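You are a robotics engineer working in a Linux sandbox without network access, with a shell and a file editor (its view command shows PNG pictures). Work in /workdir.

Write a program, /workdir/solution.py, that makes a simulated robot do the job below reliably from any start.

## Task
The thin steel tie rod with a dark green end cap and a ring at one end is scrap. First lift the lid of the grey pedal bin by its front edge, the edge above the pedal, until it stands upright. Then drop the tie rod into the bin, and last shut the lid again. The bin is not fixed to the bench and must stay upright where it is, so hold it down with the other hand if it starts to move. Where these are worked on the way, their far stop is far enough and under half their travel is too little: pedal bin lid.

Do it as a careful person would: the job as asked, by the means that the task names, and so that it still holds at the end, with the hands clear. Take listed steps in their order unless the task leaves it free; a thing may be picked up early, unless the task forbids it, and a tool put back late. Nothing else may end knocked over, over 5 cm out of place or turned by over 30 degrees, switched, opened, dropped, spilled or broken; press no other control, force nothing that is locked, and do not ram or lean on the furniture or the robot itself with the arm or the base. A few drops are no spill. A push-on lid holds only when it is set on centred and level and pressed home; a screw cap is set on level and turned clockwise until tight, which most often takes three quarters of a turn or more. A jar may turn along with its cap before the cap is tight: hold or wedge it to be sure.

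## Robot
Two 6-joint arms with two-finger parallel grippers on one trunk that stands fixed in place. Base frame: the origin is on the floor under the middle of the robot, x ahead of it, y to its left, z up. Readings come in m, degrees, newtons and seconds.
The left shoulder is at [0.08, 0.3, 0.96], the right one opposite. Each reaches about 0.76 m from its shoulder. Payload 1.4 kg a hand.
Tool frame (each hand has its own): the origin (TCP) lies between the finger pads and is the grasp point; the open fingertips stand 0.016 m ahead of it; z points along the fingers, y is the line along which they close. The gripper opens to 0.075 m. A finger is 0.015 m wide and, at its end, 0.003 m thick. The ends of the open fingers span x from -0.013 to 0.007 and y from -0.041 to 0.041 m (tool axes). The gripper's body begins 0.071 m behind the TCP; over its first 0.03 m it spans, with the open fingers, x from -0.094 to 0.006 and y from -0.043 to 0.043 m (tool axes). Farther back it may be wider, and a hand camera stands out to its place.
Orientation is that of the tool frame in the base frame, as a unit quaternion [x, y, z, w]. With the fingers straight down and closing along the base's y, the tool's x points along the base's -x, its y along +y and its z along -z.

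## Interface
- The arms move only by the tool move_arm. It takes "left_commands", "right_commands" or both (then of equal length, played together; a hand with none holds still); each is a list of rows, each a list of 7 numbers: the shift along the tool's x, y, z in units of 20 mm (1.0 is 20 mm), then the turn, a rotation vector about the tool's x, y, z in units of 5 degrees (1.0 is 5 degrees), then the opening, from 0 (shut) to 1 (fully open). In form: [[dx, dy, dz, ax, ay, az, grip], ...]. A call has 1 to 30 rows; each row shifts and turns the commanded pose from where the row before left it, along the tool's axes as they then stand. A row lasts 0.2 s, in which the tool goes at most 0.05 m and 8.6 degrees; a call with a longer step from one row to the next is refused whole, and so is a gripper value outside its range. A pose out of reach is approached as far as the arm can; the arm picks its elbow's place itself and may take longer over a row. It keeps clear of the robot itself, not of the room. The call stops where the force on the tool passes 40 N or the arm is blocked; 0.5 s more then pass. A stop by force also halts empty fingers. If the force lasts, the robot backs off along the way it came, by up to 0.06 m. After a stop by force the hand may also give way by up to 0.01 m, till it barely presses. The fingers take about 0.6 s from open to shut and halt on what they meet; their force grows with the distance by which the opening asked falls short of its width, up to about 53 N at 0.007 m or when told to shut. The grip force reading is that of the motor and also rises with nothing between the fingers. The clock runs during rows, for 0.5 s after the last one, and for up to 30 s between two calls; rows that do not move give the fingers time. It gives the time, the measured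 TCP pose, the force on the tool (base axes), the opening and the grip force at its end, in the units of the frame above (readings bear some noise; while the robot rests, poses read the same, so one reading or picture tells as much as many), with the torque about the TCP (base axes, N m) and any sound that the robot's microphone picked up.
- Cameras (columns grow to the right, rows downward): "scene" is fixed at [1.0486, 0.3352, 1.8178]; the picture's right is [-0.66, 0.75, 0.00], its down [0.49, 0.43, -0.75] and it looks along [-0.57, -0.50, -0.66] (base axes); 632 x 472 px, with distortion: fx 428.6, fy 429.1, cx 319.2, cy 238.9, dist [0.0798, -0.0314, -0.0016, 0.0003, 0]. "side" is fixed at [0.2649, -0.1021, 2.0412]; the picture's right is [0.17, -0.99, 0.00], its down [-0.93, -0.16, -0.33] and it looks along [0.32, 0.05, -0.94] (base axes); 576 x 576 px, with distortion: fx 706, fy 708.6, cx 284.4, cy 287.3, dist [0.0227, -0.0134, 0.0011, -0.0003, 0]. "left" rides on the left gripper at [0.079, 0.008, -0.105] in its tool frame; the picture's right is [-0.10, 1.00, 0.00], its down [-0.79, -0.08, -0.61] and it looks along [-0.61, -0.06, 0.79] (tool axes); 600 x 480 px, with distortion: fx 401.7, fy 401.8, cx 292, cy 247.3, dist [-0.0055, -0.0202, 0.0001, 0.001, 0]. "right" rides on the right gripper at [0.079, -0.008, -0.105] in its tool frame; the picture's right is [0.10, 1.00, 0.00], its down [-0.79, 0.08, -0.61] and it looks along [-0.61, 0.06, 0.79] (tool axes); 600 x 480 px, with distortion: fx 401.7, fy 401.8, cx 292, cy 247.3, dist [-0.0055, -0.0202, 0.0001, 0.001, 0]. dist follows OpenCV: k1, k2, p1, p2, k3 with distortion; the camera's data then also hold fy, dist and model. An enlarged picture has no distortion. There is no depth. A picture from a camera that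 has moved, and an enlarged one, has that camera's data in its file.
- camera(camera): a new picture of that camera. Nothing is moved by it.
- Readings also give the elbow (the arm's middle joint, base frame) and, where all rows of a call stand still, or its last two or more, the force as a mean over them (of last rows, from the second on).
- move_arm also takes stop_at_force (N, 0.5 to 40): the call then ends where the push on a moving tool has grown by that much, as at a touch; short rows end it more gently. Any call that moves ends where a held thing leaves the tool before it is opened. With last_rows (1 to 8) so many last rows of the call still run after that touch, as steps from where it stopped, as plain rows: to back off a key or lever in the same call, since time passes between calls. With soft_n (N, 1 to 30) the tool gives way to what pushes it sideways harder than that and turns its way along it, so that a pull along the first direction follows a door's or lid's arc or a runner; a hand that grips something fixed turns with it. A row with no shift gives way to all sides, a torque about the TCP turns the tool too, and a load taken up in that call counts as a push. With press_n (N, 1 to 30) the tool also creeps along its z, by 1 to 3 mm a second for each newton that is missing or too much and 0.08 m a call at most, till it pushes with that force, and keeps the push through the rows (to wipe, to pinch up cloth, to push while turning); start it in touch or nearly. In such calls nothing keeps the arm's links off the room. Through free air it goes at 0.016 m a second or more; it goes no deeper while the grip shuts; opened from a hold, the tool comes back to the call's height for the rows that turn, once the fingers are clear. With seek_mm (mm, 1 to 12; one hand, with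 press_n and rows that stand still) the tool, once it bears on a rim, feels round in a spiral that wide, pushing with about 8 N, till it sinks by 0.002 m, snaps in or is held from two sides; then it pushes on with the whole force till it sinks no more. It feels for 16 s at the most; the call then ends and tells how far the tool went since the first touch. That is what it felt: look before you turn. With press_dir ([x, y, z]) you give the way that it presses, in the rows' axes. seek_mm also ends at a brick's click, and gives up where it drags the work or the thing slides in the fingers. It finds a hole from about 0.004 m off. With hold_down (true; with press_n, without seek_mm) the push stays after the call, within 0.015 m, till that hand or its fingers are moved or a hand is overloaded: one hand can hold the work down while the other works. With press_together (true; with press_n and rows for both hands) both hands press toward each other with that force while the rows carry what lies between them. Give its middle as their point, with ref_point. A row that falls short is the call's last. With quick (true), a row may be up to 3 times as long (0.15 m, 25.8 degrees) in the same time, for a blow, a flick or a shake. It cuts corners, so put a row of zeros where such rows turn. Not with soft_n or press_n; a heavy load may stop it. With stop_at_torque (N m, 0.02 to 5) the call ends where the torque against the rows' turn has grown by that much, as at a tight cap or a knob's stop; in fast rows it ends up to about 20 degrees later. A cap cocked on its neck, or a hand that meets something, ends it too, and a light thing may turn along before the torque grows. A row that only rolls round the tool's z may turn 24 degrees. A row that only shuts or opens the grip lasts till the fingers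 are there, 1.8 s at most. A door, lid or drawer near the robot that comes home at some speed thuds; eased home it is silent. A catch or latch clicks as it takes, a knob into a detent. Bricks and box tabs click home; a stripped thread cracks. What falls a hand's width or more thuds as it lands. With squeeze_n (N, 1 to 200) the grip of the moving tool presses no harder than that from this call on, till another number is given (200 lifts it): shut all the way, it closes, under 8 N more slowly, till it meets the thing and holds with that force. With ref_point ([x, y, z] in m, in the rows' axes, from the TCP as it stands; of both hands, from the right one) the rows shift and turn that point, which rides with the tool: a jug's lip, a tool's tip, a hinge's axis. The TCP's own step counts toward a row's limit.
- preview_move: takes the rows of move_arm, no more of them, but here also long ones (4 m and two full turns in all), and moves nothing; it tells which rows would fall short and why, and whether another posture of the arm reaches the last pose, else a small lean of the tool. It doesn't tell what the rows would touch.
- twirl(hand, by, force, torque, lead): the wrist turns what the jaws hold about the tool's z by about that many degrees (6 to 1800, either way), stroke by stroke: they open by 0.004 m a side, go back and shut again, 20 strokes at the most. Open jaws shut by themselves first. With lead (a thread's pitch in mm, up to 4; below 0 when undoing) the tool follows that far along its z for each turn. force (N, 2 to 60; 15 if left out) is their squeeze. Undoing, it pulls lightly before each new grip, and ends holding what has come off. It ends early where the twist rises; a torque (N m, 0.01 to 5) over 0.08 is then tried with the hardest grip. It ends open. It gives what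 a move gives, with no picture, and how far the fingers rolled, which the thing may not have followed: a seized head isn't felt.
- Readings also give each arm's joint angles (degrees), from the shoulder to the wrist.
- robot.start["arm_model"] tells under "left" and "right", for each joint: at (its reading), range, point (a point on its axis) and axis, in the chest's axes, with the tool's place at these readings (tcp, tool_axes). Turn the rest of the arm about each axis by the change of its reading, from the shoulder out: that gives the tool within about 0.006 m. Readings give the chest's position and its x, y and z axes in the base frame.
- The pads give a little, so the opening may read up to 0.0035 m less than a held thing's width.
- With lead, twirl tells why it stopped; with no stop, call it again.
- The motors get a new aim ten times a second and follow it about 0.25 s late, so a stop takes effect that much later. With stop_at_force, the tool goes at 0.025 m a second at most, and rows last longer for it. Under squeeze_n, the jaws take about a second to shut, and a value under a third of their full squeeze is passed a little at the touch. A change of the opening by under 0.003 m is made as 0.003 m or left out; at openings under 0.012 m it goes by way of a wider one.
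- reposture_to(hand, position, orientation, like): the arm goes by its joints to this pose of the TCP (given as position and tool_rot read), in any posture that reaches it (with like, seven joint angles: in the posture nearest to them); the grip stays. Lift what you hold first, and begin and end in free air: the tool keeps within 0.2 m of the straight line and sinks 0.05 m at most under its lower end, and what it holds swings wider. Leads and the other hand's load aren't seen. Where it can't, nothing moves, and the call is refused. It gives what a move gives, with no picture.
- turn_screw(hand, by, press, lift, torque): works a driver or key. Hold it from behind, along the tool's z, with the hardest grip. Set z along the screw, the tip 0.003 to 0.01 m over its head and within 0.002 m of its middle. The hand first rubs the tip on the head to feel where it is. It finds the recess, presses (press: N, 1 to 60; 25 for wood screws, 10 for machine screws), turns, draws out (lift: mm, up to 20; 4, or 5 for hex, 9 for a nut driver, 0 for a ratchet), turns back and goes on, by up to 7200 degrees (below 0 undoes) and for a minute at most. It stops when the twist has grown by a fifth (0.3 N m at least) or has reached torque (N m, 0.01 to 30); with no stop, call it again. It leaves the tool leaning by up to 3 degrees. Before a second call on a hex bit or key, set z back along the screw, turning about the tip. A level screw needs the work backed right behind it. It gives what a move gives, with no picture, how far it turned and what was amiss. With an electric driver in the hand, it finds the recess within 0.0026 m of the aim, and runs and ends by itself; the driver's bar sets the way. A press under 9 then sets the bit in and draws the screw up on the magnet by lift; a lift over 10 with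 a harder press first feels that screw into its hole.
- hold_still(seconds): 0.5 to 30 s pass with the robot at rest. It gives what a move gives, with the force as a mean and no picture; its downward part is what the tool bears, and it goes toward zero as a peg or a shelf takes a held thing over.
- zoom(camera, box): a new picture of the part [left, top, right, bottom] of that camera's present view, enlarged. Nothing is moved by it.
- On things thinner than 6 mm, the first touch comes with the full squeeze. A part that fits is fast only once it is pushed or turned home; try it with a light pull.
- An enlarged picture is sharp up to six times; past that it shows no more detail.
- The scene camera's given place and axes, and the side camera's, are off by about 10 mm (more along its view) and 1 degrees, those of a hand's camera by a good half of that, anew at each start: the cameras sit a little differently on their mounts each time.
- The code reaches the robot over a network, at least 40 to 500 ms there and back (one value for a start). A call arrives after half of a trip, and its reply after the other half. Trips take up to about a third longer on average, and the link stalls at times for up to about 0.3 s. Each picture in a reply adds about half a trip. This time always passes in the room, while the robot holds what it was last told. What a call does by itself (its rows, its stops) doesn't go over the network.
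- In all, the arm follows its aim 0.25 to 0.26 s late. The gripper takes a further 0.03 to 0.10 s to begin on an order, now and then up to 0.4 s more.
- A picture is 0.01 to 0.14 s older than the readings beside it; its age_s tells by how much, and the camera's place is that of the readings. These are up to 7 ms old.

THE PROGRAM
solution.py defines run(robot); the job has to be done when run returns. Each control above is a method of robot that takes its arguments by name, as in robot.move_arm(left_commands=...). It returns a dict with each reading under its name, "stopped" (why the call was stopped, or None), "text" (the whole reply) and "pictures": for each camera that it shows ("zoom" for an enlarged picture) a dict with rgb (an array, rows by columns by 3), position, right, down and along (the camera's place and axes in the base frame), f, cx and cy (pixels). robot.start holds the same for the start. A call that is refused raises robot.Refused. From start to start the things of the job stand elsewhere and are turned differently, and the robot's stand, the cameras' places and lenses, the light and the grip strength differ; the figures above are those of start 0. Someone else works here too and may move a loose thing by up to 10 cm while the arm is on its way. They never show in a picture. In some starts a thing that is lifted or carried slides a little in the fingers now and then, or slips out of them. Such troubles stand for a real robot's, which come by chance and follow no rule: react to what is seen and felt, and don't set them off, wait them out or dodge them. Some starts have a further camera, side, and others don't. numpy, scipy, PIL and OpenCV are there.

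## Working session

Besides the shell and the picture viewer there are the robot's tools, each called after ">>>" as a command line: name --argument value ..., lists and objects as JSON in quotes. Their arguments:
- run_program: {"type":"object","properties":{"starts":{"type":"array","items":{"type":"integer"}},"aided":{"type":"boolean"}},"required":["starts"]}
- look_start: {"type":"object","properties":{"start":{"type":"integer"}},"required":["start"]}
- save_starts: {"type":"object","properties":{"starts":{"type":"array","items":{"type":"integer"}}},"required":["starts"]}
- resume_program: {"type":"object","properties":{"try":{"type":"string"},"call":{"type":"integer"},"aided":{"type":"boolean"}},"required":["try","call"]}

Start 0 reads:
clock: 0.0
left_position: [0.3962, 0.2977, 0.8847]
left_tool_rot: [0.004, 1.0, -0.003, -0.001]
left_force: [-0.8, 0.0, 0.0]
left_ft_torque: [0.0, 0.0, 0.01]
left_grip_width: 0.0749
left_gripper_force: 0.1
left_joint angles: [0.3, 26.7, 0.0, 93.4, 60.0, 89.6, -0.3]
left_elbow: [0.1991, 0.2991, 1.196]
right_position: [0.3064, -0.2972, 0.8843]
right_tool_rot: [-0.005, 1.0, 0.005, 0.002]
right_force: [0.7, -1.7, 0.4]
right_ft_torque: [0.0, 0.02, 0.02]
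right_grip_width: 0.0749
right_gripper_force: 0.1
right_joint angles: [0.3, 8.0, 0.0, 118.3, 53.5, 89.4, -0.3]
right_elbow: [0.1171, -0.3, 1.221]
chest position: [-0.0001, -0.0, 0.9601]
chest axes: [[1.0, 0.0, 0.0], [0.0, 1.0, 0.0], [0.0, 0.0, 1.0]]
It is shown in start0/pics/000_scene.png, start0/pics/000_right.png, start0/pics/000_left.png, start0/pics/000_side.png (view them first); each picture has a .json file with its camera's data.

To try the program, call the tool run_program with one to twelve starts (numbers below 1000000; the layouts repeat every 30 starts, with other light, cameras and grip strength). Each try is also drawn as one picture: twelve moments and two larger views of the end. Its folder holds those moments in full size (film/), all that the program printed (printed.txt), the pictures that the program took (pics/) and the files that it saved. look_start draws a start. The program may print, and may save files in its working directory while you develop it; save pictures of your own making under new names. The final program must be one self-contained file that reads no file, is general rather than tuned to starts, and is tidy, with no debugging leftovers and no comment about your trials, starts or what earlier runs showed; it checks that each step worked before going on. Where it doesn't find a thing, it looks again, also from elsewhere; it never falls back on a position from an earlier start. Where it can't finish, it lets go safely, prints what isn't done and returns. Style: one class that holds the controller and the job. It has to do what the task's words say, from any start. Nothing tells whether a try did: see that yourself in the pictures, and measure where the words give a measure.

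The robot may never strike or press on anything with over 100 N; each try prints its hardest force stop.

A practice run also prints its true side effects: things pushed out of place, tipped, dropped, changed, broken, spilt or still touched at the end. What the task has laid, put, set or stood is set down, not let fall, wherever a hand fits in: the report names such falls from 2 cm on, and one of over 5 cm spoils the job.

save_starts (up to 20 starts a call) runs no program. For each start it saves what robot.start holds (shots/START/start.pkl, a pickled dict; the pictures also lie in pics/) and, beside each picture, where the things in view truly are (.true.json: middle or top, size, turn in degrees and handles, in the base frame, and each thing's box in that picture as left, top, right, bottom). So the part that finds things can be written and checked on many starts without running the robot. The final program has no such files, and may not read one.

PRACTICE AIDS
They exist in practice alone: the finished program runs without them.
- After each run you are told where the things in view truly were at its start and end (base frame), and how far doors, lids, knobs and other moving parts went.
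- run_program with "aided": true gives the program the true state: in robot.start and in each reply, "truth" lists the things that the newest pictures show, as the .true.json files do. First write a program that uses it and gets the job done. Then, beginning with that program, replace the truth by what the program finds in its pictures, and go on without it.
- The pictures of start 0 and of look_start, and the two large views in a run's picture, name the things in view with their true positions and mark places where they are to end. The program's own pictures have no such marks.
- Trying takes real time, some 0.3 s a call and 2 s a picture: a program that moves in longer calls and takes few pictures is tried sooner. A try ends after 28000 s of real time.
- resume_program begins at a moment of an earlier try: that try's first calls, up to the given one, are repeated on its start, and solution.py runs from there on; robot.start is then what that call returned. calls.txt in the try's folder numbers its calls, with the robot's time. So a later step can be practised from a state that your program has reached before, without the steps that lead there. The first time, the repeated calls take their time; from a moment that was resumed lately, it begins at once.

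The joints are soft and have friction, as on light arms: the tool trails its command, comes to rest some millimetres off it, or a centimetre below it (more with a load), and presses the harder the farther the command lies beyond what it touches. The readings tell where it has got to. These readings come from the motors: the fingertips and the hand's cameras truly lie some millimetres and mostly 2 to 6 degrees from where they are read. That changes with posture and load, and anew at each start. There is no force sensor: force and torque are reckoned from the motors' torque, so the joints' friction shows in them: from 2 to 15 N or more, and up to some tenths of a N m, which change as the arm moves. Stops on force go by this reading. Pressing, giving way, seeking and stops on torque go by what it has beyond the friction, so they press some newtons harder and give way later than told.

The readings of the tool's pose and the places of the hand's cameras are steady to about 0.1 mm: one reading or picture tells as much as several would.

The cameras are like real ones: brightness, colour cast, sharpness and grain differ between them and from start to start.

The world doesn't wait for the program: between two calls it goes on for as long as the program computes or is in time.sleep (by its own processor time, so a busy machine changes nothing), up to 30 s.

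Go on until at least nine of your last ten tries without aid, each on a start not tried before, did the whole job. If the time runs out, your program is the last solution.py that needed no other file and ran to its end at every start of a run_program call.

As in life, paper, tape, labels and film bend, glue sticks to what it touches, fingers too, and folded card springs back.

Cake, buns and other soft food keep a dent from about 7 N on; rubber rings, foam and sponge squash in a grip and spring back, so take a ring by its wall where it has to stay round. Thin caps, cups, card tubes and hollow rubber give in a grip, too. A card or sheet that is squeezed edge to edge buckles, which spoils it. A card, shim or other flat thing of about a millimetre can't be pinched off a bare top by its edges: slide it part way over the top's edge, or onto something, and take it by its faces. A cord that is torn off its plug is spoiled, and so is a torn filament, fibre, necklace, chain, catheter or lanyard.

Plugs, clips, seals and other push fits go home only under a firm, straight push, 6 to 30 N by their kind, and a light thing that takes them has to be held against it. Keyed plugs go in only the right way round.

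```bash
cd /workdir; ls -laR . | head -60; cat start0/pics/*.json
```

```text
.:
total 16
drwxr-xr-x  4 agent agent 4096 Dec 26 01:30 .
drwxr-xr-x 22 root  root  4096 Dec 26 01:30 ..
drwxr-xr-x  2 agent agent 4096 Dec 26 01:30 pics
drwxr-xr-x  3 agent agent 4096 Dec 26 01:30 start0

./pics:
total 8
drwxr-xr-x 2 agent agent 4096 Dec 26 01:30 .
drwxr-xr-x 4 agent agent 4096 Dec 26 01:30 ..

./start0:
total 12
drwxr-xr-x 3 agent agent 4096 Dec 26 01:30 .
drwxr-xr-x 4 agent agent 4096 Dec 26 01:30 ..
drwxr-xr-x 2 agent agent 4096 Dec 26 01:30 pics

./start0/pics:
total 1528
drwxr-xr-x 2 agent agent   4096 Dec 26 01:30 .
drwxr-xr-x 3 agent agent   4096 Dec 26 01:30 ..
-rw-r--r-- 1 agent agent    277 Jan  1  1970 000_left.json
-rw-r--r-- 1 agent agent 372003 Jan  1  1970 000_left.png
-rw-r--r-- 1 agent agent    276 Jan  1  1970 000_right.json
-rw-r--r-- 1 agent agent 291881 Jan  1  1970 000_right.png
-rw-r--r-- 1 agent agent    276 Jan  1  1970 000_scene.json
-rw-r--r-- 1 agent agent 397068 Jan  1  1970 000_scene.png
-rw-r--r-- 1 agent agent    276 Jan  1  1970 000_side.json
-rw-r--r-- 1 agent agent 472562 Jan  1  1970 000_side.png
{"position": [0.3177, 0.3067, 0.991], "right": [0.1063, 0.9943, -0.0069], "down": [0.7875, -0.0799, 0.6112], "along": [0.6071, -0.0704, -0.7915], "f": 401.7, "cx": 292.0, "cy": 247.3, "fy": 401.8, "dist": [-0.0055, -0.0202, 0.0001, 0.001, 0], "model": "radial", "age_s": 0.049}{"position": [0.2273, -0.3063, 0.9892], "right": [-0.1086, 0.994, 0.0098], "down": [0.7845, 0.0797, 0.6149], "along": [0.6105, 0.0745, -0.7885], "f": 401.7, "cx": 292.0, "cy": 247.3, "fy": 401.8, "dist": [-0.0055, -0.0202, 0.0001, 0.001, 0], "model": "radial", "age_s": 0.046}{"position": [1.0486, 0.3352, 1.8178], "right": [-0.659, 0.7521, 0.0], "down": [0.4943, 0.4332, -0.7537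], "along": [-0.5668, -0.4967, -0.6573], "f": 428.6, "cx": 319.2, "cy": 238.9, "fy": 429.1, "dist": [0.0798, -0.0314, -0.0016, 0.0003, 0], "model": "radial", "age_s": 0.079}{"position": [0.2649, -0.1021, 2.0412], "right": [0.1662, -0.9861, 0.0], "down": [-0.9316, -0.157, -0.3277], "along": [0.3232, 0.0545, -0.9448], "f": 706.0, "cx": 284.4, "cy": 287.3, "fy": 708.6, "dist": [0.0227, -0.0134, 0.0011, -0.0003, 0], "model": "radial", "age_s": 0.06}
```

View /workdir/start0/pics/000_scene.png

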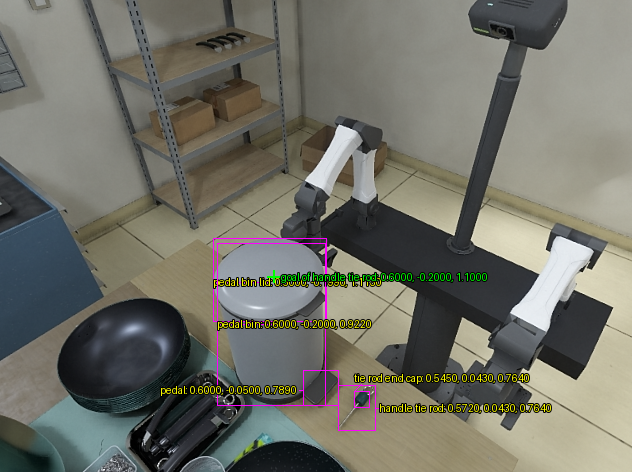

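View /workdir/start0/pics/000_side.png

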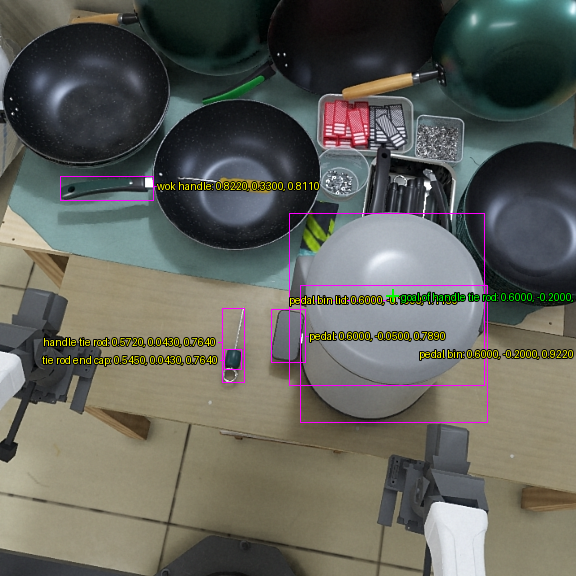

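View /workdir/start0/pics/000_left.png

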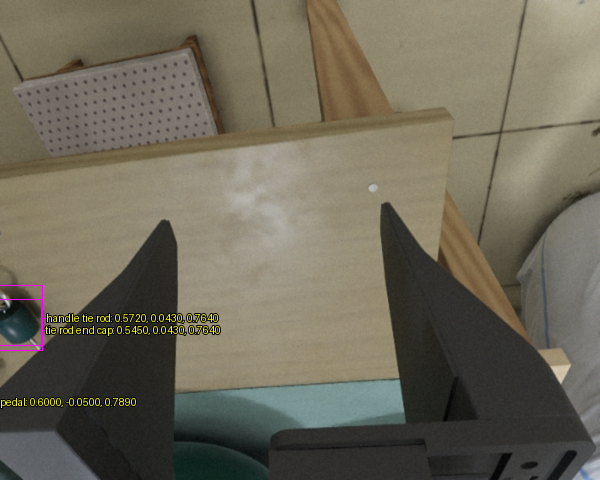

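View /workdir/start0/pics/000_right.png

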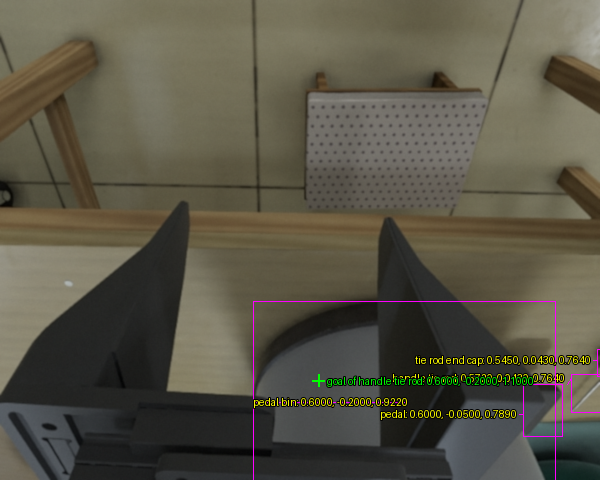

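>>> save_starts --starts '[0,1,2,3,4,5,6,7,8,9,10,11,12,13,14,15,16,17,18,19]'

```text
shots/0: start.pkl, pics/000_scene.true.json, pics/000_right.true.json, pics/000_left.true.json, pics/000_side.true.json
shots/1: start.pkl, pics/000_scene.true.json, pics/000_right.true.json, pics/000_left.true.json, pics/000_side.true.json
shots/2: start.pkl, pics/000_scene.true.json, pics/000_right.true.json, pics/000_left.true.json, pics/000_side.true.json
shots/3: start.pkl, pics/000_scene.true.json, pics/000_right.true.json, pics/000_left.true.json, pics/000_side.true.json
shots/4: start.pkl, pics/000_scene.true.json, pics/000_right.true.json, pics/000_left.true.json, pics/000_side.true.json
shots/5: start.pkl, pics/000_scene.true.json, pics/000_right.true.json, pics/000_left.true.json, pics/000_side.true.json
shots/6: start.pkl, pics/000_scene.true.json, pics/000_right.true.json, pics/000_left.true.json, pics/000_side.true.json
shots/7: start.pkl, pics/000_scene.true.json, pics/000_right.true.json, pics/000_left.true.json, pics/000_side.true.json
shots/8: start.pkl, pics/000_scene.true.json, pics/000_right.true.json, pics/000_left.true.json, pics/000_side.true.json
shots/9: start.pkl, pics/000_scene.true.json, pics/000_right.true.json, pics/000_left.true.json, pics/000_side.true.json
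shots/10: start.pkl, pics/000_scene.true.json, pics/000_right.true.json, pics/000_left.true.json, pics/000_side.true.json
shots/11: start.pkl, pics/000_scene.true.json, pics/000_right.true.json, pics/000_left.true.json, pics/000_side.true.json
shots/12: start.pkl, pics/000_scene.true.json, pics/000_right.true.json, pics/000_left.true.json, pics/000_side.true.json
shots/13: start.pkl, pics/000_scene.true.json, pics/000_right.true.json, pics/000_left.true.json, pics/000_side.true.json
shots/14: start.pkl, pics/000_scene.true.json, pics/000_right.true.json, pics/000_left.true.json, pics/000_side.true.json
shots/15: start.pkl, pics/000_scene.true.json, pics/000_right.true.json, pics/000_left.true.json, pics/000_side.true.json
shots/16: start.pkl, pics/000_scene.true.json, pics/000_right.true.json, pics/000_left.true.json, pics/000_side.true.json
shots/17: start.pkl, pics/000_scene.true.json, pics/000_right.true.json, pics/000_left.true.json, pics/000_side.true.json
shots/18: start.pkl, pics/000_scene.true.json, pics/000_right.true.json, pics/000_left.true.json, pics/000_side.true.json
shots/19: start.pkl, pics/000_scene.true.json, pics/000_right.true.json, pics/000_left.true.json, pics/000_side.true.json
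```

```bash
cd /workdir; nproc; free -g; python3 -c "import cv2, scipy, numpy, sys; print(cv2.__version__, scipy.__version__, numpy.__version__, sys.version)"; pip list 2>/dev/null | head -60; ls shots shots/0 shots/0/pics; cat shots/0/pics/*scene*.true.json
```

```text
2
               total        used        free      shared  buff/cache   available
Mem:               3           0           3           0           0           3
Swap:              0           0           0
4.12.0 1.16.1 2.3.5 3.13.15 (main, Aug  5 2026, 12:25:43) [GCC 15.3.0]
shots:
0
1
10
11
12
13
14
15
16
17
18
19
2
3
4
5
6
7
8
9

shots/0:
pics
start.pkl

shots/0/pics:
000_left.json
000_left.png
000_left.true.json
000_right.json
000_right.png
000_right.true.json
000_scene.json
000_scene.png
000_scene.true.json
000_side.json
000_side.png
000_side.true.json
{"time_s": 0.0, "things": [{"name": "pedal bin lid", "centre": [0.6, -0.199, 1.113], "handles": [[0.6, -0.063, 1.101]], "moves": "turns", "axis": [1.0, 0.0, 0.0], "pivot": [0.6, -0.325, 1.099], "now": -0.0, "shut_open": [0.0, 94.0], "box": [213, 238, 326, 321]}, {"name": "handle tie rod", "centre": [0.572, 0.043, 0.764], "size": [0.031, 0.006, 0.146], "yaw": -90.0, "tilt": 89, "foot_top_z": [0.757, 0.77], "box": [338, 385, 375, 430]}, {"name": "pedal bin", "centre": [0.6, -0.2, 0.922], "size": [0.25, 0.25, 0.345], "yaw": -180.0, "tilt": 0, "foot_top_z": [0.75, 1.095], "box": [217, 243, 325, 405]}, {"name": "tie rod end cap", "centre": [0.545, 0.043, 0.764], "moves": "slides", "axis": [1.0, 0.0, -0.02], "now": 0.0002, "shut_open": [0.0, 0.08], "box": [354, 391, 369, 407]}, {"name": "pedal", "centre": [0.6, -0.05, 0.789], "handles": [[0.6, -0.047, 0.794]], "moves": "turns", "axis": [-1.0, 0.0, 0.0], "pivot": [0.6, -0.295, 0.786], "now": -0.0, "shut_open":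 [0.0, 6.0], "box": [303, 370, 338, 405]}, {"name": "wok handle", "centre": [0.822, 0.33, 0.811], "size": [0.189, 0.047, 0.061], "yaw": -74.0, "tilt": 12, "foot_top_z": [0.761, 0.861], "handles": [[0.82, 0.339, 0.826]]}]}
```

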